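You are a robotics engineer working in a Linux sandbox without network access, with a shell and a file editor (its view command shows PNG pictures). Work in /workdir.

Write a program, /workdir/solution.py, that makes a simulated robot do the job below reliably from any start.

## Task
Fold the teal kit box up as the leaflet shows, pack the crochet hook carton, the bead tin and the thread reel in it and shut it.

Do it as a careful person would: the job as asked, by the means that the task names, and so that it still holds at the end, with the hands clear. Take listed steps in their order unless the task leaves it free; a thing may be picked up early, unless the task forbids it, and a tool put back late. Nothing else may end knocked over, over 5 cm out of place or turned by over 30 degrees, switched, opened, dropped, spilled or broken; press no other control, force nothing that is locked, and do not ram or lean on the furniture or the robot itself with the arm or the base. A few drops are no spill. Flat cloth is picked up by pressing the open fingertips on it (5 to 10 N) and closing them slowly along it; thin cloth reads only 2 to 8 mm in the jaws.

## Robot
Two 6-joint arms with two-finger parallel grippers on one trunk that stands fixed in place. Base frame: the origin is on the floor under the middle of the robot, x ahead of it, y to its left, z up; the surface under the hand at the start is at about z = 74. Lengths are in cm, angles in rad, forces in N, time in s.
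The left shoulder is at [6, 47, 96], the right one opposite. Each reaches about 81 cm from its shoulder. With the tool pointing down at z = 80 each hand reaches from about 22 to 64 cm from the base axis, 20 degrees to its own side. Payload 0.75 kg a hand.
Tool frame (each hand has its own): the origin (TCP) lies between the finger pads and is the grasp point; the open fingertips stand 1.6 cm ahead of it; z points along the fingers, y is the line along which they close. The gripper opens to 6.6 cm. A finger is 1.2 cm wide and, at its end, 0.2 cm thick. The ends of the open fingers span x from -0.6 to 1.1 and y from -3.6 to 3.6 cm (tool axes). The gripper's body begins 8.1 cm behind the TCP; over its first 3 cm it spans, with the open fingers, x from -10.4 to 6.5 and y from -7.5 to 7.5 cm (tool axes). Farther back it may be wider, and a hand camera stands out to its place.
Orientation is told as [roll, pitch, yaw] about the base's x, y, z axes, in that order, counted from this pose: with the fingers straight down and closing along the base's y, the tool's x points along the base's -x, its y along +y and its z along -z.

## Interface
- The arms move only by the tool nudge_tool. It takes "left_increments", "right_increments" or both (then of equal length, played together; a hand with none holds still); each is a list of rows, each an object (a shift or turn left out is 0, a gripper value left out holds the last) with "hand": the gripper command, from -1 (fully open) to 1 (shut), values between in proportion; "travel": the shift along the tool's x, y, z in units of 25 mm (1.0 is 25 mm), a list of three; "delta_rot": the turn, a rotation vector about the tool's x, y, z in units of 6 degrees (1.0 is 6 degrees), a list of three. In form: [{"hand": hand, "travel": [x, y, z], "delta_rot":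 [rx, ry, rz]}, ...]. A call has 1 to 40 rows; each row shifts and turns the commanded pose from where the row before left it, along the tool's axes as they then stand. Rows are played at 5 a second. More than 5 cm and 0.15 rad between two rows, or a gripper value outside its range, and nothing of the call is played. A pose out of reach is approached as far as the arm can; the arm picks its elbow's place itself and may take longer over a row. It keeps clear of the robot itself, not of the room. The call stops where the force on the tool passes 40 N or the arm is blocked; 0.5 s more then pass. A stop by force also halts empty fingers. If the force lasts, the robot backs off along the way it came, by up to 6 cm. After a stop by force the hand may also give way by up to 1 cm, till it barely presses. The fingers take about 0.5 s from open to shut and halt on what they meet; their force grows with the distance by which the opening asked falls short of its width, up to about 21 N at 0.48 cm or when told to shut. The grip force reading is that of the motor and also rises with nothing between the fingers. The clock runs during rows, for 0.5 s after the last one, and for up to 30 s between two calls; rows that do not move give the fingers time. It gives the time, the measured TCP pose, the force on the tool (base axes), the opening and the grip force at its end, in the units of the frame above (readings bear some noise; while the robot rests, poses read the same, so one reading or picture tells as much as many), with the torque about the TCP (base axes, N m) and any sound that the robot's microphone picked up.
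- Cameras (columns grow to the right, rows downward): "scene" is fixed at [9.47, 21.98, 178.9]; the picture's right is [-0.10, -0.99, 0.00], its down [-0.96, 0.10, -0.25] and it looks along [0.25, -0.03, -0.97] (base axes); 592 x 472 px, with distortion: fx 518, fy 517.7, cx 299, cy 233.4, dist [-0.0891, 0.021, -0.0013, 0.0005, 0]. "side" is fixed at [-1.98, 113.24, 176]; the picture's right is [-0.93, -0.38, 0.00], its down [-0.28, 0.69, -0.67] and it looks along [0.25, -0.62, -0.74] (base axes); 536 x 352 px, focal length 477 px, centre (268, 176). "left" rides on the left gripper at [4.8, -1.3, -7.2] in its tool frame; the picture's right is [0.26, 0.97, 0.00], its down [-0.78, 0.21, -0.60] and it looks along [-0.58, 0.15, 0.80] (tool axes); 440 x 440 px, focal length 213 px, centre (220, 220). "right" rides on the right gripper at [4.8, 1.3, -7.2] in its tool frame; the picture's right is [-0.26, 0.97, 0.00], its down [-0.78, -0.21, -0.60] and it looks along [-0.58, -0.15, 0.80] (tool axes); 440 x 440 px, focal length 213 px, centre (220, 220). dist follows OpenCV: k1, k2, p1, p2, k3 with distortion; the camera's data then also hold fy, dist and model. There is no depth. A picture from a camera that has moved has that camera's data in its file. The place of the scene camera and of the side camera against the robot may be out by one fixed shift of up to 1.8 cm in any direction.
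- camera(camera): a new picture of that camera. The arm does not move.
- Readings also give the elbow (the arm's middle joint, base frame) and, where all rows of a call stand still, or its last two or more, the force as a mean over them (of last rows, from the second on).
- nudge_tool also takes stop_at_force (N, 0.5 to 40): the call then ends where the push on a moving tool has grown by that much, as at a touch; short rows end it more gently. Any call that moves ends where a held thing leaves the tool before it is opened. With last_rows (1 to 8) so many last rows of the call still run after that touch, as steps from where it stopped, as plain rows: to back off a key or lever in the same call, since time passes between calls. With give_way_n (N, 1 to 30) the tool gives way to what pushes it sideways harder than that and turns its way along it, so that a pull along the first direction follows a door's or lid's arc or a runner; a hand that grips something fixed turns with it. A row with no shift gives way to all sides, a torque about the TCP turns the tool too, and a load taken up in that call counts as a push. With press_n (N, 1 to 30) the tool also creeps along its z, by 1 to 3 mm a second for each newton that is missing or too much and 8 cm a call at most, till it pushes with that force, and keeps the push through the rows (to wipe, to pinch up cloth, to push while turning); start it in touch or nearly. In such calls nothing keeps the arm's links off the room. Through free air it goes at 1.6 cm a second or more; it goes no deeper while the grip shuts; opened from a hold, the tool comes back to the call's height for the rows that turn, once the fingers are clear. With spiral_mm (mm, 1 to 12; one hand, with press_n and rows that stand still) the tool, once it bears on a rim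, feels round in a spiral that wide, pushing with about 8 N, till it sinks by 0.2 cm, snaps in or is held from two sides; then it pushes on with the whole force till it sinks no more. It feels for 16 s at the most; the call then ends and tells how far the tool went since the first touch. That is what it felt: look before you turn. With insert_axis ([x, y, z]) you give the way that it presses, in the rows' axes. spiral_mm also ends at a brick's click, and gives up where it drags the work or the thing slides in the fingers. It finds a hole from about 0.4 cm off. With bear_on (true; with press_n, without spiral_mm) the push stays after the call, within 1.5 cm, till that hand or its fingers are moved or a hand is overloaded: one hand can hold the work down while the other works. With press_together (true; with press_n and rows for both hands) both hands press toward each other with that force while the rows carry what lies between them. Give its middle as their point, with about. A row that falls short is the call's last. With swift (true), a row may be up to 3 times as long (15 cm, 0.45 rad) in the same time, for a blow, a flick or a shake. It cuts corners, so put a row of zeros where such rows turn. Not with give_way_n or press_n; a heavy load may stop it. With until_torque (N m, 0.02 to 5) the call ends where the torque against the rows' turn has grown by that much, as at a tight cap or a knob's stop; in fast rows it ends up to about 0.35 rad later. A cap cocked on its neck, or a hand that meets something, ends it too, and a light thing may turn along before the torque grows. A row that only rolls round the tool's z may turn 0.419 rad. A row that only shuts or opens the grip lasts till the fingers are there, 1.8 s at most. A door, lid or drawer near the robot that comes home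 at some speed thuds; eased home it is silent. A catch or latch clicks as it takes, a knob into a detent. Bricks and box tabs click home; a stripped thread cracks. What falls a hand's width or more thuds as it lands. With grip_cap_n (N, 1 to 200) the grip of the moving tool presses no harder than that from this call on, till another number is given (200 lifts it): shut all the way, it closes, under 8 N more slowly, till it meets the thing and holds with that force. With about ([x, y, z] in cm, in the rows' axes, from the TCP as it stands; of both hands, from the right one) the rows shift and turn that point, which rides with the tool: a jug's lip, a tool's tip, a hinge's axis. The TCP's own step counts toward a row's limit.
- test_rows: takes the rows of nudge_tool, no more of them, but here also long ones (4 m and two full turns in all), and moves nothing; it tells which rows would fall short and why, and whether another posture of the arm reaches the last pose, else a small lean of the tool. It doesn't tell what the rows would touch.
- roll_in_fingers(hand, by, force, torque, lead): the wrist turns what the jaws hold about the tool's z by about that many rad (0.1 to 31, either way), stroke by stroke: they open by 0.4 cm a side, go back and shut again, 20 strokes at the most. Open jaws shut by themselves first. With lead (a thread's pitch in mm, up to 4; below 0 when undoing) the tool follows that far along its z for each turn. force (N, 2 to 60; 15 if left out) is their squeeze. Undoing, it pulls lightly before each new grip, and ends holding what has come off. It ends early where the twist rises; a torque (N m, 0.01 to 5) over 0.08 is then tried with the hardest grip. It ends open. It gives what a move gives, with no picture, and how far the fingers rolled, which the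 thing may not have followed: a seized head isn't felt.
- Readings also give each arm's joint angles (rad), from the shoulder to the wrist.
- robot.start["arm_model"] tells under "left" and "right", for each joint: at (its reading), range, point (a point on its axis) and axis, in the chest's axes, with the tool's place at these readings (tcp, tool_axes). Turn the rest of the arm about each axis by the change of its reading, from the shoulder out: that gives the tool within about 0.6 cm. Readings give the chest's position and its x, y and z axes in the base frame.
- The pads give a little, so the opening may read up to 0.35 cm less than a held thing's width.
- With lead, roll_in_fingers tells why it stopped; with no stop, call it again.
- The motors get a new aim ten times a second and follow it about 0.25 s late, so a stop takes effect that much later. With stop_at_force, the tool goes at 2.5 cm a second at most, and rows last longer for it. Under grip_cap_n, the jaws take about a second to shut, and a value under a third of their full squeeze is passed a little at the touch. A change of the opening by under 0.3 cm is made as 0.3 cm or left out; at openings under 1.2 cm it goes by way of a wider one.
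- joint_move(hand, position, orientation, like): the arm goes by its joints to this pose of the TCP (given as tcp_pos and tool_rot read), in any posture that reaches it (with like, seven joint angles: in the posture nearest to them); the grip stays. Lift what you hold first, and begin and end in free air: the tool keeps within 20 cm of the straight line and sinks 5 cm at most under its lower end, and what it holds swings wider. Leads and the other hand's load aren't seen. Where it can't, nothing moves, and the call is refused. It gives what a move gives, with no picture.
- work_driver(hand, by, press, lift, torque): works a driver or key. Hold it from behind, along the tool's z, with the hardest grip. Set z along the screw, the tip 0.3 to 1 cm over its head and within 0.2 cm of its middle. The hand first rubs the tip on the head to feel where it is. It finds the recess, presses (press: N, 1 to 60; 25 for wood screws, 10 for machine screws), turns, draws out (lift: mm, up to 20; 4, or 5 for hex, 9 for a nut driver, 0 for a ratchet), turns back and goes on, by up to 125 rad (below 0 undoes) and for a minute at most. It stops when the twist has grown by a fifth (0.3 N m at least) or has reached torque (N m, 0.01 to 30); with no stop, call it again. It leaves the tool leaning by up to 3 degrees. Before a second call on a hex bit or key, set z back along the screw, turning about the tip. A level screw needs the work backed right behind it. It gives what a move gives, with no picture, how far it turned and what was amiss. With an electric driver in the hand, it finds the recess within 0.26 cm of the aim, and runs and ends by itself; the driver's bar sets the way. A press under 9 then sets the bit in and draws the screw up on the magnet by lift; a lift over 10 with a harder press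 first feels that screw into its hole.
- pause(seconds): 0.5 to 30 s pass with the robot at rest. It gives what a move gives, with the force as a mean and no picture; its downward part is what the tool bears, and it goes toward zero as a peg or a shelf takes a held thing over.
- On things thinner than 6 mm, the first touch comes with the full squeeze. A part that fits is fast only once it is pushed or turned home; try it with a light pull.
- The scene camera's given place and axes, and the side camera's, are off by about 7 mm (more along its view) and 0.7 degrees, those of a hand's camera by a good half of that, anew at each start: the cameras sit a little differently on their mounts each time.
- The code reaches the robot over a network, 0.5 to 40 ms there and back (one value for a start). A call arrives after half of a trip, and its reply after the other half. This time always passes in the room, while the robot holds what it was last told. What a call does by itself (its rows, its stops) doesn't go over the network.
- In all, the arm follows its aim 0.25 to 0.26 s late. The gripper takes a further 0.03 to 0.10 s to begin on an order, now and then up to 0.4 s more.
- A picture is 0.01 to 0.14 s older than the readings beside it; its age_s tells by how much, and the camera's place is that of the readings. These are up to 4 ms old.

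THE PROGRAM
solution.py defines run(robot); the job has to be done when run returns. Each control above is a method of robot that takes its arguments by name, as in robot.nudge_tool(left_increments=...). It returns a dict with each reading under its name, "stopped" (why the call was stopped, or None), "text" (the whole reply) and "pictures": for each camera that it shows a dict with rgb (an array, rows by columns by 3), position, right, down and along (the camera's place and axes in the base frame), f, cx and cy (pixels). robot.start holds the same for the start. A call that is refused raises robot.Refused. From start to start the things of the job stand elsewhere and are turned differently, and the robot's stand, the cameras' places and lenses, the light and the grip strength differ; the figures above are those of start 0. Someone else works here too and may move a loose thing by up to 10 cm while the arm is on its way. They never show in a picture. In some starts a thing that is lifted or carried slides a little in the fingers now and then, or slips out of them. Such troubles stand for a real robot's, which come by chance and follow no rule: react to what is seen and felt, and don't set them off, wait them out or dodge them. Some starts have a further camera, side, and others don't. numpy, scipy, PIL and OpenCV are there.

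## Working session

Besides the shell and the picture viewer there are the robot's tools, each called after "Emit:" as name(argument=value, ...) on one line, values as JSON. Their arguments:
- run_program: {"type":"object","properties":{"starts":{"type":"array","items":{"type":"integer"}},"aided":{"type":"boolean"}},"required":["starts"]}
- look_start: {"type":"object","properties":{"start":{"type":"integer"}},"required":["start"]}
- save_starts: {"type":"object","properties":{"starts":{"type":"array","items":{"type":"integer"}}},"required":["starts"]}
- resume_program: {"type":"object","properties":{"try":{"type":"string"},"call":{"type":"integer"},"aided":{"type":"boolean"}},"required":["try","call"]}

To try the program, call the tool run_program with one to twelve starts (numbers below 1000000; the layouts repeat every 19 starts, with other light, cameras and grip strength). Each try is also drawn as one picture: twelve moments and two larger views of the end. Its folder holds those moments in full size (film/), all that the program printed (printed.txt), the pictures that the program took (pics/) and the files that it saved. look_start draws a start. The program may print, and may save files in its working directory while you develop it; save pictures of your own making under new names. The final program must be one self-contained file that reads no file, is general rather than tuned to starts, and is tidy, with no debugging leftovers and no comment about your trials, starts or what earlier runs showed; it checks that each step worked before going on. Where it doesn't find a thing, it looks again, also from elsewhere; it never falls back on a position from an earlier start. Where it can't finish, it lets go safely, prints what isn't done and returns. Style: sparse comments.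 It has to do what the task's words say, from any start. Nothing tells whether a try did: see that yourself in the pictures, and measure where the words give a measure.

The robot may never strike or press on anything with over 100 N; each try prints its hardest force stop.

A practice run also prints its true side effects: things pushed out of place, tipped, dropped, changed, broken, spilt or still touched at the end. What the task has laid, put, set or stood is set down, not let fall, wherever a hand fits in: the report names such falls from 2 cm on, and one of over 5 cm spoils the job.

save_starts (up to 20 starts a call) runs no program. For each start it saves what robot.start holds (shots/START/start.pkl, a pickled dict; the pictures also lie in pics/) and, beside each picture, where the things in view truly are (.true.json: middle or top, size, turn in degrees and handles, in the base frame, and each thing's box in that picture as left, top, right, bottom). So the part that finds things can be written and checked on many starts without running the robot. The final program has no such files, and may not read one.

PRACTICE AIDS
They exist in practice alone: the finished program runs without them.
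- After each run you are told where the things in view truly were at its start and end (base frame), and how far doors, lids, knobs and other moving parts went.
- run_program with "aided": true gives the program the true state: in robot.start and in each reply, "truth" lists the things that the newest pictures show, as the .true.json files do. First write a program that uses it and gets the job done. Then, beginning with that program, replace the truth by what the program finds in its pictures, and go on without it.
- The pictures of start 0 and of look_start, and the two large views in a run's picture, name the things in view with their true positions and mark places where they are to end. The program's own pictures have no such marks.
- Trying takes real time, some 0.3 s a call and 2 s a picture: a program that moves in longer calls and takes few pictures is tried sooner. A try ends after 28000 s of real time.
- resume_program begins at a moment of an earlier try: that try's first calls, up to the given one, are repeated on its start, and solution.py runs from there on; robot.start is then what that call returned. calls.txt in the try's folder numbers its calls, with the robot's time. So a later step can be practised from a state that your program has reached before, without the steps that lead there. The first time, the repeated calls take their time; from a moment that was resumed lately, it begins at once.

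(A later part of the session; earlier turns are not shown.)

```bash
cd /workdir; ls; wc -l xlib.py prim.py e2*.py
```

```text
dry.py
e1.py
e10.py
e11.py
e12.py
e13.py
e14.py
e15.py
e16.py
e17.py
e18.py
e19.py
e2.py
e20.py
e20b.py
e21.py
e22.py
e23.py
e24.py
e25.py
e26.py
e27.py
e28.py
e29.py
e3.py
e4.py
e5.py
e6.py
e7.py
e8.py
e9.py
fitk.py
fr.py
fr2.py
leaf.py
mk.sh
montage.py
pics
plot.py
pm.py
prim.py
prim_old.py
prim_old2.py
prim_old3.py
rect.py
runs
s1.py
shots
solution.py
start0
t2.py
tab.py
top.py
tr.py
v
xlib.py
  138 xlib.py
  212 prim.py
   20 e2.py
    8 e20.py
    8 e20b.py
   12 e21.py
   15 e22.py
   14 e23.py
   12 e24.py
   11 e25.py
    6 e26.py
    6 e27.py
    5 e28.py
    3 e29.py
  470 total
```

```bash
cd /workdir; cat xlib.py
```

```text
import numpy as np, cv2, json, pickle
from scipy.spatial.transform import Rotation as Rot
R0=np.diag([-1.,1,-1])
def R_of(rpy): return Rot.from_euler('xyz',rpy).as_matrix()@R0
def rpy_of(R): return Rot.from_matrix(R@R0).as_euler('xyz')
def rv2R(v): return Rot.from_rotvec(v).as_matrix()
def A(*a): return np.array(a,float)
def unit(v): return np.asarray(v,float)/np.linalg.norm(v)
def frame(z,y):
    z=unit(z); y=np.asarray(y,float); y=unit(y-z*(y@z)); return np.column_stack([np.cross(y,z),y,z])
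def grip(gap): return float(np.clip(1-2*gap/6.6,-1,1))
SH={'left':A(6,47,96),'right':A(6,-47,96)}
def ik(a,p,R):
    w=p-20*R[:,2]-SH[a]; r=np.hypot(w[0],w[1]); d=np.hypot(r,w[2]); L1,L2=30.594,30.0
    if d>L1+L2-.05: return None
    psi=np.arctan2(w[1],w[0])
    el=np.arctan2(w[2],r)+np.arccos((L1*L1+d*d-L2*L2)/(2*L1*d))
    q2=np.pi/2-el-np.arctan2(6,30); q4=np.arccos((d*d-L1*L1-L2*L2)/(2*L1*L2))
    e=A(np.cos(psi),np.sin(psi),0); n=A(-e[1],e[0],0)
    f=e*np.cos(el-q4)+A(0,0,1)*np.sin(el-q4); dn=np.cross(n,f)
    z=R[:,2]; q6=np.arccos(np.clip(z@f,-1,1)); roll=np.arctan2(z@n,z@dn)
    n6=unit(np.cross(f,z)); q7=np.arctan2(np.cross(n6,R[:,1])@z,n6@R[:,1])
    return A(psi,q2,q4,roll,q6,q7,d)
def fk(a,q):
    psi,q2,q4,roll,q6,q7=q[:6]; el=np.pi/2-q2-np.arctan2(6,30); up=A(0,0,1)
    e=A(np.cos(psi),np.sin(psi),0); n=A(-e[1],e[0],0)
    f=e*np.cos(el-q4)+up*np.sin(el-q4); dn=np.cross(n,f)
    w=SH[a]+30.594*(e*np.cos(el)+up*np.sin(el))+30*f
    z=f*np.cos(q6)+np.sin(q6)*(dn*np.cos(roll)+n*np.sin(roll)); n6=unit(np.cross(f,z))
    y=n6*np.cos(q7)+np.cross(z,n6)*np.sin(q7)
    return w+20*z,np.column_stack([np.cross(y,z),y,z])
def loads(q):
    el=np.pi/2-q[1]-np.arctan2(6,30); r1=np.cos(el); r2=np.cos(el-q[2])
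    r3=np.cos(el-q[2])*np.cos(q[4])+np.sin(el-q[2])*np.sin(q[4])*np.cos(q[3])
    return r1,r2,r3
def band(q):
    r1,r2,r3=loads(q); g1=r1+.6*r2+.15*r3; g2=r2+.25*r3
    return A(-.002,-.0267+.0136*g1,-.0173+.0105*g2,-.004,-.0055,-.004),A(.004,-.0007+.0257*g1,.0032+.0063*g2,.004,.0047,.004)
KQ=A(90,265,227,12,37,10)
def sag(a,q,F):
    p=fk(a,q)[0]; return np.array([(fk(a,q+d)[0]-p)@F/1e-2 for d in np.eye(6)*1e-4])/KQ
def wrap(x): return (x+np.pi)%(2*np.pi)-np.pi
class Bot:
    def __init__(s,robot):
        s.r=robot; s.last=robot.start; s.cmd={}; s.des={}; s.state={}; s.log=[]; s.n=0; s.truth={}
        for a in ('left','right'): s.sync(a)
        s.note(robot.start,'start')
    def pose(s,a): return np.array(s.last[a+'_tcp_pos']),R_of(s.last[a+'_tool_rot'])
    def sync(s,a): s.cmd[a]=s.pose(a); s.des.pop(a,None)
    def resume(s,run,n,off=0):
        L=[r for r in pickle.load(open('/workdir/runs/%s/log.pkl'%run,'rb')) if r['n']<=n-off]; s.cmd=dict(L[-1]['cmd']); s.n=n; s.log[0].update(n=n,cmd=dict(s.cmd))
        for r in L:
            for t in r.get('truth',[]) or []: s.truth[t['name'].replace('teal kit box ','').replace('teal kit ','')]=t
        if not DRY: s.note(s.r.start,'resume')
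        if DRY: s.r.p=dict(s.cmd); s.r.start['truth']=[]; s.last=s.r.reply()
    def note(s,r,tag):
        for t in r.get('truth',[]) or []: s.truth[t['name'].replace('teal kit box ','').replace('teal kit ','')]=t
        s.log.append(dict(r,tag=tag,cmd=dict(s.cmd),n=s.n))
    def save(s): pickle.dump(s.log,open('log.pkl','wb'))
    def rows(s,a,way,step,turn):
        p,R=s.cmd[a]; out=[]
        for w in way:
            q,S=np.array(w[0],float),w[1]
            rv=Rot.from_matrix(R.T@S).as_rotvec()
            n=int(max(1,np.ceil(np.linalg.norm(q-p)/step-1e-6),np.ceil(np.linalg.norm(rv)/turn-1e-6)))
            Rk=R
            for k in range(n):
                r={'travel':[float(v) for v in Rk.T@(q-p)/n/2.5],'delta_rot':[float(v) for v in rv/n/np.radians(6)]}
                if len(w)>2 and w[2] is not None: r['hand']=grip(w[2])
                out.append(r); Rk=Rk@rv2R(rv/n)
            p,R=q,S
        return out,(p,R)
    def move(s,left=None,right=None,step=3.0,turn=0.12,tag='',**kw):
        rows={};end={}
        for a,w in (('left',left),('right',right)):
            if w: rows[a],end[a]=s.rows(a,w,step,turn)
        n=max(len(v) for v in rows.values())
        for a in rows: rows[a]+=[{'travel':[0,0,0]}]*(n-len(rows[a]))
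        for k in range(0,n,40):
            r=s.r.nudge_tool(**{a+'_increments':v[k:k+40] for a,v in rows.items()},**kw); s.n+=1
            s.last=r
            extra=[l for l in r['text'].split('\n') if not l.startswith(('left_','right_','chest','time_s','left joints','right joints','stops so far'))]
            if r['stopped'] or extra: print('   >>',s.n,str(r['stopped'] or extra)[:170])
            cut=bool(r['stopped']) or 'out of reach' in r['text']
            if cut: break
        for a in rows:
            if cut: s.sync(a)
            else: s.cmd[a]=end[a]
        if r['stopped'] and 'left the tool' not in r['stopped']: s.sync('left'); s.sync('right')
        s.note(r,tag); return r
    def go(s,left=None,right=None,step=2.0,turn=0.08,tag='',lin=None,**kw):
        W={}
        for a,way in (('left',left),('right',right)):
            if not way: continue
            p,R=s.des.get(a) or s.pose(a); qp=ik(a,*s.pose(a))[:6]; out=[]
            if a in s.des: e,F,fp=s.state[a]
            else: e,F,fp=np.clip(wrap(qp-ik(a,*s.cmd[a])[:6]),*band(qp)),np.zeros(3),np.zeros(6)
            first=True
            for w in way:
                q,S=np.array(w[0],float),w[1]; rv=Rot.from_matrix(R.T@S).as_rotvec()
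                G=np.asarray(w[3],float) if len(w)>3 else np.zeros(3)
                n=int(max(1,np.ceil(np.linalg.norm(q-p)/step-1e-6),np.ceil(np.linalg.norm(rv)/turn-1e-6),np.ceil(np.linalg.norm(G-F)/4-1e-6)))
                for k in range(1,n+1):
                    j=ik(a,p+(q-p)*k/n,R@rv2R(rv*k/n))
                    if j is None or j[1]>1.21 or j[4]<.15 or j[4]>2.15 or abs(j[5])>3.0: raise RuntimeError('unreachable %s %s %s'%(a,q,j))
                    j=j[:6]; lo,hi=band(j)
                    if first and a in s.des: qp=ik(a,p,R)[:6]
                    first=False
                    e=np.clip(e-wrap(j-qp)*8,lo,hi); qp=j
                    ff=sag(a,j,F+(G-F)*k/n)
                    e=np.clip(e-(ff-fp)*8,lo,hi); fp=ff
                    out.append(fk(a,j-e+ff)+(w[2] if len(w)>2 else None,))
                p,R,F=q,S,G
            W[a]=out[-1:] if lin else out; s.des[a]=(p,R); s.state[a]=(e,F,fp)
        return s.move(step=lin or 4.9,turn=.145,tag=tag,**W,**kw)
    def cam(s,c,tag=''):
        r=s.r.camera(camera=c); s.n+=1; s.note(r,tag)
        if 'left_tcp_pos' in r: s.last=r
        return r['pictures'][c]
    def show(s,a,tag=''):
        p,R=s.pose(a); q,S=s.des.get(a) or s.cmd[a]
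        print(s.n,tag,a,'p',p.round(2),'err',(p-q).round(2),np.degrees(Rot.from_matrix(R@S.T).as_rotvec()).round(1),'F',s.last[a+'_contact_force'],'gap',s.last[a+'_finger_gap'])
    def angles(s):
        return ' '.join('%s=%.0f'%(''.join(w[0] for w in k.split()),t['now']) for k,t in s.truth.items() if abs(t.get('now',0))>.5)+' box %s %s'%(s.truth['box']['centre'],s.truth['box']['yaw'])+' tilt %s'%s.truth['box']['tilt']
def run(robot):
    b=Bot(robot)
    try: job(b)
    finally: b.save()
def boxframe(b):
    t=b.truth['box']; B=rv2R([0,0,np.radians(t['yaw'])]); c=A(t['centre'][0],t['centre'][1],74)
    return (lambda u,v,h: c+B@A(u,v,h)),(lambda u,v,h: B@A(u,v,h))
def at(tip,R,y=0,gap=None,x=0,F=(0,0,0)): return (np.asarray(tip)-R@A(x,y,1.6),R,gap,F)
def tipof(b,a,y=0):
    p,R=b.pose(a); return p+R@A(0,y,1.6)
UP=A(0,0,1); DRY=False
def lean(a,tip,deg,spin=0,az=0):
    d=unit((np.asarray(tip)-SH[a])*A(1,1,0)); d=rv2R([0,0,np.radians(az)])@d; t=np.radians(deg)
    return frame(d*np.sin(t)-UP*np.cos(t),np.cross(UP,d))@rv2R([0,0,np.radians(spin)])
```

```bash
cd /workdir; cat prim.py
```

```text
rad=np.radians
def cs(deg): return np.cos(rad(deg)),np.sin(rad(deg))
class Crease:
    # c: point on the crease, o: outward direction of the flat flap; pitch leans the hand along the crease toward its shoulder
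    def __init__(s,a,c,o,L=0,pitch=0,sgn=None):
        s.a,s.c,s.o,s.L=a,c,o,L; t=np.cross(UP,o); s.t=t if t@(SH[a]-c)>0 else -t; s.pitch=np.radians(pitch)
        s.sgn=sgn or (1 if np.cross(UP,c-SH[a])@o>0 else -1)
        s.x=.25 if abs(pitch)<3 else (.8 if s.R(0)[2,0]<0 else -.3)
    def R(s,roll):
        r=np.radians(roll); body=np.cos(s.pitch)*(UP*np.cos(r)-s.o*np.sin(r))+np.sin(s.pitch)*s.t
        return frame(-body,s.sgn*(s.o*np.cos(r)+UP*np.sin(r)))
    def pt(s,out,h): return s.c+s.o*out+UP*h
    def arc(s,r,deg): return s.pt(r*np.cos(np.radians(deg)),r*np.sin(np.radians(deg))+.1)
    def outer(s,p,roll,g,cmd=None,F=(0,0,0)): return at(p,s.R(roll),s.sgn*g/2,cmd,s.x,F)
    def inner(s,p,roll,g,cmd=None,F=(0,0,0)): return at(p,s.R(roll),-s.sgn*g/2,cmd,s.x,F)
    def mid(s,p,roll,cmd=None,F=(0,0,0)): return at(p,s.R(roll),0,cmd,s.x,F)
    def tip(s,b,side=1):
        p,R=b.pose(s.a); q=p+R@A(s.x,side*s.sgn*b.last[s.a+'_finger_gap']/2,1.6)-s.c; return A(q@s.o,q[2])
def rollof(b,K): return np.degrees(np.arcsin(K.sgn*b.pose(K.a)[1][:,1]@UP))
def slack(a,W):
    J=[ik(a,w[0],w[1]) for w in W]
    if any(j is None for j in J): return -9
    return min(min(57.5-j[6],(j[4]-.25)*10,(2.1-j[4])*10,(2.9-abs(j[5]))*10) for j in J)
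def pitched(a,c,o,L,way,pitches=(0,10,15,20,25,30,35)):
    best=None
    for pitch in pitches:
        K=Crease(a,c,o,L,pitch); m=slack(a,way(K))
        if m>0: return K
        if best is None or m>best[0]: best=m,K
    return best[1]
def crease(a,c,o,L): return pitched(a,c,o,L,lambda K:[K.inner(K.pt(-d,0),r,g) for d,r,g in [(.5,r,6.6) for r in (-3,20,30,38,45)]+[(4.5,r,1) for r in (0,20,30,38,45)]])
def raised(a,w,h):
    p=w[0].copy(); p[2]=max(p[2],74+h)
    for k in range(30):
        if slack(a,[(p,w[1])])>-.8: break
        p=p+.5*unit((SH[a]-p)*A(1,1,0))
    return (p,w[1])+tuple(w[2:3])
def between(a,w0,w1):
    # straight line; the wrist turns by its joints, so never through a limit
    j0,j1=ik(a,*w0[:2])[:6],ik(a,*w1[:2])[:6]; n=int(np.abs(j1-j0).max()/.3)+1
    return [(w0[0]+(w1[0]-w0[0])*k,fk(a,j0+(j1-j0)*k)[1])+tuple(w1[2:3]) for k in np.arange(1,n)/n]+[w1]
def travel(b,a,w,h=11,**kw):
    w0,w1=raised(a,b.des.get(a) or b.pose(a),h),raised(a,w,h)
    b.go(**{a:[w0]+between(a,w0,w1)+[w]},step=4,turn=.14,**kw)
def home(b,a):
    s=1 if a=='left' else -1; travel(b,a,(A(33,s*40,96),lean(a,A(33,s*40,96),0),6.6),h=13,grip_cap_n=200)
def hold(b,a,h,deg=35,F=18,spin=0,az=0):
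    R=lean(a,h,deg,spin,az)
    travel(b,a,at(h+1.2*UP,R,0,0),grip_cap_n=200); b.go(**{a:[at(h,R),at(h,R,F=-F*UP)]},step=.7); print(b.n,'hold',tipof(b,a).round(2),b.last[a+'_contact_force'])
    return lambda:b.go(**{a:[at(h,R),at(h+12*UP,R)]})
def cycle(b,K,rest,name,F=17,top=45,cap=7,dmax=4.3):
    a=K.a; G=lambda:b.last[a+'_finger_gap']; f=-F*UP; GF=lambda:b.last[a+'_gripper_force']; flat=rest<5; r=-3 if flat else .5
    go=lambda *w,**k:b.go(**{a:list(w)},**k)
    def st(): return '[%.2f %.2f r%.1f g%.2f f%.1f a%.0f]'%(*K.tip(b,-1),rollof(b,K),G(),GF(),b.truth.get(name,{}).get('now',-9))
    d=min(6.6-K.L*cs(rest)[0]-(.55 if rest<30 else .7),dmax); p=K.pt(-d,.15); H=K.L*cs(rest)[1]+1.2
    go(K.inner(p+(H+1.5)*UP,r,6.6,6.6),K.inner(p+H*UP,r,6.6),grip_cap_n=200,step=2.5,turn=.14)
    p=p-K.o*(K.tip(b,-1)[0]+d); q=p+.2*UP*flat
    go(K.inner(q+.5*UP,r,6.6),K.inner(q,r,6.6),K.inner(q,r,6.6,F=f),step=1); s='p%.0f d%.1f '%(np.degrees(K.pitch),d)
    if flat:
        z0=K.tip(b)[1]; r+=max(0,-2-rollof(b,K))
        for n in range(10):
            h=K.tip(b)[1]-z0
            if .008<h<.05 and n: break
            r+=.4 if h<=.008 else -max(.25,h*6)
            go(K.inner(p,r,6.6,F=f))
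        s+='n%d h%.2f '%(n,K.tip(b)[1]-z0)
    s+=st()
    def close(r,least,cap):
        while G()>least+.3:
            g=max(least,G()-1.5); g0=G()
            go(*[K.inner(p,r,x,x,F=f) for x in np.linspace(g0,g,5)[1:]],grip_cap_n=cap)
            if G()>g+.3 or DRY and rest<20: return
    if rest<20:
        g=K.L*cs(rest)[0]+d; f=f-K.o
        go(K.inner(p,r,(6.6+g)/2,g-.8,F=f),K.inner(p,r,g,g-.8,F=f),grip_cap_n=cap)
    else: close(r,d+.4,8)
    s+=st(); g=G(); jam=g>d+1.2; W=[]
    for t in r+A(1.5,3.5,6,9,12,16,20,25,30,35,40,45) if flat else np.linspace(r,top,10)[1:]:
        x=g if jam else d*cs(t)[0]+.4
        W.append(K.inner(p,t,x,x-1 if jam else x,F=f*(1-.3*t/45)))
    top=t; go(*W,turn=.12,grip_cap_n=cap if jam else 12); s+=st(); f=f*.7
    if rest>10: close(top,.3,cap if jam else 14); s+=st()
    g=G()
    go(*[K.inner(p,top+(2-top)*k**2,x,x,F=f*(1-k)) for k in np.linspace(0,1,10)[1:] for x in [g+(6.6-g)*min(1,k*1.3)]],K.inner(p+7*UP,2,6.6),grip_cap_n=200,turn=.14,step=3)
    return s
FLAPS={'left side':(-8.6,1,-1,0,5.4),'right side':(8.6,2,1,0,5.4),'inner wall':(-2,-14.1,0,-1,5.5),'left lid wing':(-8.25,23.5,-1,0,4.75),'right lid wing':(8.25,23.5,1,0,4.75),'lid flap':(0,30.1,0,1,4.65)}
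def angle(b,name): return b.truth[name]['now']+(b.truth['wall top']['now'] if name=='inner wall' else 0)
def fold(b,name,want=80,a='left',dmax=4.3):
    u,v,ou,ov,L=FLAPS[name]
    for k in range(9):
        P,D=boxframe(b); K=crease(a,P(u,v,0),D(ou,ov,0),L)
        if k==0: travel(b,a,K.inner(K.pt(0,9),2,6.6,6.6),grip_cap_n=200); b.cam(a); P,D=boxframe(b); K=crease(a,P(u,v,0),D(ou,ov,0),L)
        rest=angle(b,name) if not DRY else [0,17,26,70,85][k]
        if DRY: b.truth.setdefault(name,{})['now']=rest
        if rest>want: return True
        s=cycle(b,K,rest,name,dmax=dmax); b.cam(a); print(b.n,s,'-> %.0f'%angle(b,name))
def shove(b,u,v,goal,yaw=0,a='left'):
    # moves the box by a standing side wall
    P,D=boxframe(b); sd=np.sign(u); c,sn=cs(b.truth['left side' if u<0 else 'right side']['now']); o=D(sd,0,0)
    K=Crease(a,P(u,v,0),o); w=K.mid(K.pt(4.4*c,3.3),0)
    travel(b,a,K.mid(K.pt(4.4*c,7),0,4),grip_cap_n=200); b.go(**{a:[w]}); b.go(**{a:[w[:2]+(0,)]})
    T=rv2R([0,0,rad(yaw-b.truth['box']['yaw'])]); p=A(*goal,74)+T@(K.pt(0,3.5)-P(0,0,0))
    b.go(**{a:[at(K.pt(0,3.5),w[1],0,x=K.x),at(p,T@w[1],0,x=K.x)]},step=1.2,turn=.05); b.go(**{a:[at(p,T@w[1],0,4,K.x)]}); b.go(**{a:[at(p+6*UP,T@w[1],0,x=K.x)]}); b.cam(a)
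    if DRY: b.truth['box'].update(centre=[*goal,74.1],yaw=yaw)
    print(b.n,'moved',b.angles())
def ear(b,su,sv,a='left',r=3.8,h=3.5,top=162):
    P,D=boxframe(b); side=('left' if su<0 else 'right'); name=side+(' front' if sv<0 else ' back')+' ear'
    s0,f0=b.truth[side+' side']['now'],b.truth[name]['now']; o=D(su,0,0); e=D(0,sv,0); c=P(su*8.6,sv*8.3,.08)
    def pose(sigma,phi,flip,lean,gap=None,up=0):
        w=o*cs(sigma)[0]+UP*cs(sigma)[1]; n=UP*cs(sigma)[0]-o*cs(sigma)[1]; d=e*cs(phi)[0]+n*cs(phi)[1]; q=c+w*h+d*r
        t=np.tan(rad(lean))*(d@unit((SH[a]-q)*A(1,1,0)))
        return at(q+up*UP,frame(-w-t*d,flip*np.cross(w,d)),0,gap,.25)
    def way(flip,lean): return [pose(86,phi,flip,lean) for phi in np.linspace(f0,top,14)]
    def score(fl):
        W=way(*fl); q=[ik(a,*w[:2]) for w in W]
        if any(j is None for j in q) or np.abs(np.diff([j[5] for j in q])).max()>2: return -99
        return min(0,slack(a,W))-.01*fl[1]-.01*max(abs(j[5]) for j in q)
    fl=max([(f,l) for f in (1,-1) for l in (0,10,20)],key=score); s='%s %s'%(name,fl)
    travel(b,a,pose(s0,f0,*fl,4,3.5),grip_cap_n=200); b.go(**{a:[pose(s0,f0,*fl)]}); b.go(**{a:[pose(s0,f0,*fl,0)]}); s+=' g%.2f'%b.last[a+'_finger_gap']
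    for W in (way(*fl)[:5],way(*fl)[5:9],way(*fl)[9:]):
        b.go(**{a:W},turn=.14); s+=' [%.0f %.0f g%.2f]'%(b.truth[name]['now'],b.truth[side+' side']['now'],b.last[a+'_finger_gap'])
    b.go(**{a:[pose(86,phi,*fl) for phi in np.linspace(top,95,5)]+[pose(86,90,*fl,2.5),pose(86,88,*fl,2.5),pose(86,88,*fl,2.5,5)]},turn=.14); b.cam(a); print(b.n,s,b.angles())
def grasp_frame(a,c,across=None):
    for deg in (0,10,20,30):
        R=lean(a,c,deg)
        if across is not None: R=frame(R[:,2]-across*(R[:,2]@across),across*np.sign(across@R[:,1]))
        if slack(a,[at(c,R),at(c+6*UP,R)])>0: break
    return R
def shift_item(b,name,to,a='right'):
    t=b.truth[name]; c=A(*t['centre'][:2],74.6); across=A(-np.sin(rad(t['yaw'])),np.cos(rad(t['yaw'])),0) if 'carton' in name else None
    R=grasp_frame(a,c,across); travel(b,a,at(c+4*UP,R,0,6.6,.25),grip_cap_n=200); b.go(**{a:[at(c,R,x=.25)]}); b.go(**{a:[at(c,R,0,0,.25)]},grip_cap_n=12)
    print(b.n,name,b.last[a+'_finger_gap']); q=A(*to,74.6)
    b.go(**{a:[at(c+3*UP,R,x=.25),at(q+3*UP,R,x=.25),at(q,R,x=.25)]}); b.go(**{a:[at(q,R,0,6.6,.25)]},grip_cap_n=200); b.go(**{a:[at(q+5*UP,R,x=.25)]})
def chain(al,h,s,ell=0,face=0):
    d=lambda t:A(*cs(t)); th=al+h
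    return A(0,.075)+5.41*d(al)+.49*d(al+h/2)+s*d(th)+.075*A(cs(th)[1],-cs(th)[0])-ell*d(max(th,face))
def front(b,u=4.5,a='right'):
    P,D=boxframe(b); K=Crease(a,P(u,-8.45,0),D(0,-1,0),pitch=0); a0=b.truth['front wall']['now']; h0=angle(b,'inner wall')
    def st(): print(b.n,'  tip',K.tip(b,-1).round(1),K.tip(b).round(1),'g%.2f f%.1f'%(b.last[a+'_finger_gap'],b.last[a+'_gripper_force']),b.angles())
    def up(al,h,roll,g,back=0):
        q=chain(al,h,5.25,1.7,113+roll); return K.inner(K.pt(q[0]+.15+back,max(q[1],.35)),roll,g,g)
    def both(al,h,low):
        q=chain(al,h,3.55)+A(.15,.2); d=A(.1+low*cs(al)[0],low)-q; g=np.hypot(*d); return K.inner(K.pt(*q),np.degrees(np.arctan2(d[1],d[0])),g,g)
    w=up(a0,h0,-40,0,1.5); travel(b,a,(w[0]+2*UP,)+w[1:],grip_cap_n=200)
    b.go(**{a:[w,up(a0,h0,-40,0),up(7,h0+14,-40,0),up(14,h0+22,-40,0)]},step=.7); st()
    b.go(**{a:[up(27,h0+25,-42,1.5),up(40,h0+28,-45,4)]},step=.7); st()
    b.go(**{a:[up(55,h0+30,-48,4.6),up(68,63,-50,4.8),up(74,67,-46,4.8),both(80,78,4.2)]},step=.7); st()
    b.go(**{a:[both(82,95,4),both(83,110,3.9),both(84,125,3.7)]},step=.7); st()
    b.go(**{a:[both(86,138,3.2),both(88,150,2.7),K.outer(K.pt(.15,2),0,1.9,1.9)]},step=.7); st()
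    b.go(**{a:[K.outer(K.pt(.1,2),0,g,g) for g in (1.4,.9,.6,.6,.6)]}); st()
def crush(b,name,g=1.6,d=4.3,top=42,a='left'):
    u,v,ou,ov,L=FLAPS[name]; P,D=boxframe(b); K=crease(a,P(u,v,0),D(ou,ov,0),L)
    travel(b,a,K.inner(K.pt(-d,8),2,6.6,6.6),grip_cap_n=200); p=K.pt(-d,.15); f=-16*UP; go=lambda *w,**k:b.go(**{a:list(w)},**k)
    def st(): print(b.n,K.tip(b,-1).round(2),K.tip(b).round(2),'g%.2f f%.1f'%(b.last[a+'_finger_gap'],b.last[a+'_gripper_force']),b.last[a+'_contact_force'],b.angles())
    go(K.inner(p+.5*UP,1,6.6),K.inner(p,1,6.6),K.inner(p,1,6.6,F=f),step=1.5)
    go(*[K.inner(p,t,x,x,F=f) for t in np.linspace(1,top,10) for x in [d*cs(t)[0]+.4]],turn=.12)
    go(*[K.inner(p,top,x,x,F=f) for x in list(np.linspace(d*cs(top)[0]+.4,g,5))+[g]*8]); st()
    go(*[K.inner(p,top+(2-top)*k**2,x,x,F=f*(1-k)) for k in np.linspace(0,1,10)[1:] for x in [g+(6.6-g)*min(1,k*1.3)]],K.inner(p+7*UP,2,6.6),turn=.14,step=3); b.cam(a); print(b.angles())
def press_top(b):
    P,D=boxframe(b)
    def st(): print(b.n,'L',(tipof(b,'left')-P(0,-8.45,0)).round(2),b.last['left_contact_force'],'g%.2f'%b.last['right_finger_gap'],b.angles())
    p,R=b.pose('left'); z=unit(D(np.tan(rad(40)),-np.tan(rad(15)),-1)); S=frame(z,np.cross(z,D(0,1,0))); q=P(-5.5,-8.1,5.85); w=lambda h,F=0:at(q+h*UP,S,0,0,.25,-F*UP)
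    w0=(p+D(-5,2,7),R); w1=at(q+D(-2,3,3),S,0,0,.25); b.go(left=[w0]+between('left',w0,w1)+[w(2),w(1)],turn=.14)
    b.go(left=[w(0)],step=.5); st()
    for F in (10,16,22,27):
        r=b.go(left=[w(0,F)]); st()
        if r['stopped']: break
    b.cam('side'); b.go(left=[w(0),w(4)]); st()
def clamp(b,u=0,a='right'):
    P,D=boxframe(b); K=Crease(a,P(u,-8.2,0),D(0,-1,0))
    travel(b,a,K.mid(K.pt(0,7),0,3),grip_cap_n=200); b.go(**{a:[K.mid(K.pt(0,3.5),0)]}); b.go(**{a:[K.mid(K.pt(0,3.5),0,0)]}); print(b.n,'clamp',b.last[a+'_finger_gap'])
    def free(): b.go(**{a:[K.mid(K.pt(0,3.5),0,3)]}); b.go(**{a:[K.mid(K.pt(0,8),0)]})
    return free
def outside(D,deg): return frame(D(0,cs(deg)[1],-cs(deg)[0]),D(-1,0,0))
def bear(b,u=0,F=14,deg=58,a='right'):
    # leans on the top of the front wall from outside with the flanks of the fingers
    P,D=boxframe(b); R=outside(D,deg); q=P(u,-8.2,5.55); p=q-R@A(1.35,0,.2); f=D(0,5,-F)
    travel(b,a,(p+D(0,-.7,2),R,4),grip_cap_n=200); b.go(**{a:[(p+D(0,-.7,0),R),(p,R,4,f)]},step=.5); print(b.n,'bear',(b.pose(a)[0]-p).round(2),b.last[a+'_contact_force'],b.angles())
    return lambda:b.go(**{a:[(p,R),(p+D(0,-3,3),R)]})
def sweep(b,su,a='left',r=4,top=147):
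    P,D=boxframe(b); name=('left' if su<0 else 'right')+' back ear'; R=lean(a,P(su*6,8,0),12)
    w=lambda phi,h=3.2:at(P(su*(8.6-r*cs(phi)[1]),8.22+r*cs(phi)[0],h),R,0,0,.25)
    f0=b.truth[name]['now']-28; travel(b,a,w(f0,7),grip_cap_n=200); b.go(**{a:[w(f0)]})
    b.go(**{a:[w(f) for f in np.linspace(f0,top,12)]+[w(top)]*6}); print(b.n,b.angles())
    b.go(**{a:[w(f) for f in np.linspace(top,65,5)]+[w(65,8)]}); b.cam(a); print(b.n,b.angles())
def lidpt(be,la,s,off=0,phi=0,t=0):
    # (v,z) of a point s along the lid, off outside it, t along the flap
    d=lambda x:A(*cs(x)); return A(8.45,.075)+5.4*d(be)+s*d(be+la)+off*d(be+la-90)+t*d(be+la+phi)
def lift_lid(b,top=65,a='left'):
    P,D=boxframe(b); phi=b.truth['lid flap']['now']; K=Crease(a,P(0,0,0),D(0,1,0),pitch=20)
    w=lambda be,g=None,up=0:K.mid(K.pt(*lidpt(be,0,16.25,0,phi,2.6))+up*UP,min(.8*be,42),g)
    travel(b,a,w(0,3.5,4),grip_cap_n=200); b.go(**{a:[w(0)]}); b.go(**{a:[w(0,0)]},grip_cap_n=14)
    b.go(**{a:[w(be) for be in np.linspace(0,top,8)]+[w(top)]*3}); print(b.n,b.angles())
    b.go(**{a:[w(be) for be in np.linspace(top,20,4)]}); b.go(**{a:[w(20,4)]},grip_cap_n=200); b.go(**{a:[w(20,4,6)]}); b.cam('side'); print(b.n,b.angles())
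def close_lid(b,free):
    P,D=boxframe(b); be0=15; K=Crease('left',P(0,0,0),D(0,1,0))
    def w(be,la,s,deg,off=.2,F=0):
        return K.mid(K.pt(*lidpt(be,la,s,off)),-deg,0,-F*UP)
    def st(): print(b.n,(tipof(b,'left')-P(0,0,0)).round(1),b.angles())
    if free: travel(b,'left',w(5,0,21,42),grip_cap_n=200)
    if free: b.go(left=[w(5,0,17,42),w(10,0,15.3,44),w(25,0,15.3,48),w(40,8,15,55),w(52,18,14.5,55),w(65,28,13,55)],step=1.2); st()
    def astride(la,F=0,back=0):
        q=lidpt(90,la,5,.15); d=A(8.65+back,3.7)-q; g=min(6.6,np.hypot(*d)); return K.inner(K.pt(*q),np.degrees(np.arctan2(d[1],d[0])),g,g,-F*UP)
    b.go(left=[w(75,32,10,55),w(84,36,7,55),w(90,42,5,55),astride(45,back=.7),astride(52),astride(57)],step=1.2); st()
    R=outside(D,58)
    def r(la,phi,t=3): q=lidpt(90,la,16.25,0,phi,t); return at(P(0,q[0]-.15,q[1]),R,0,4,-.3)
    p=b.pose('right')[0]; b.go(right=[(p+D(0,-4.5,.5),R),r(68,25,5.5)]); st(); b.go(left=[astride(63),astride(68)]); st()
    b.go(right=[r(68,f) for f in (50,70,90,110)],step=.7); st(); b.cam('right')
    b.go(left=[astride(la) for la in (71,74,77,80)],right=[r(71,110),r(74,108,2.8),r(77,106,2.3),r(80,104,1.6)]); st()
    b.go(right=[r(80,20,3),r(70,10,7)]); st(); b.go(left=[astride(85),astride(90),astride(90,14)],step=.7); st(); b.cam('side')
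    b.r.pause(seconds=3); b.n+=1
    w0=astride(90); b.go(left=[w0,(w0[0]+D(0,2,3),w0[1])],step=.7); st(); b.go(left=[(w0[0]+D(0,4,9),w0[1])]); b.cam('side'); st()
```

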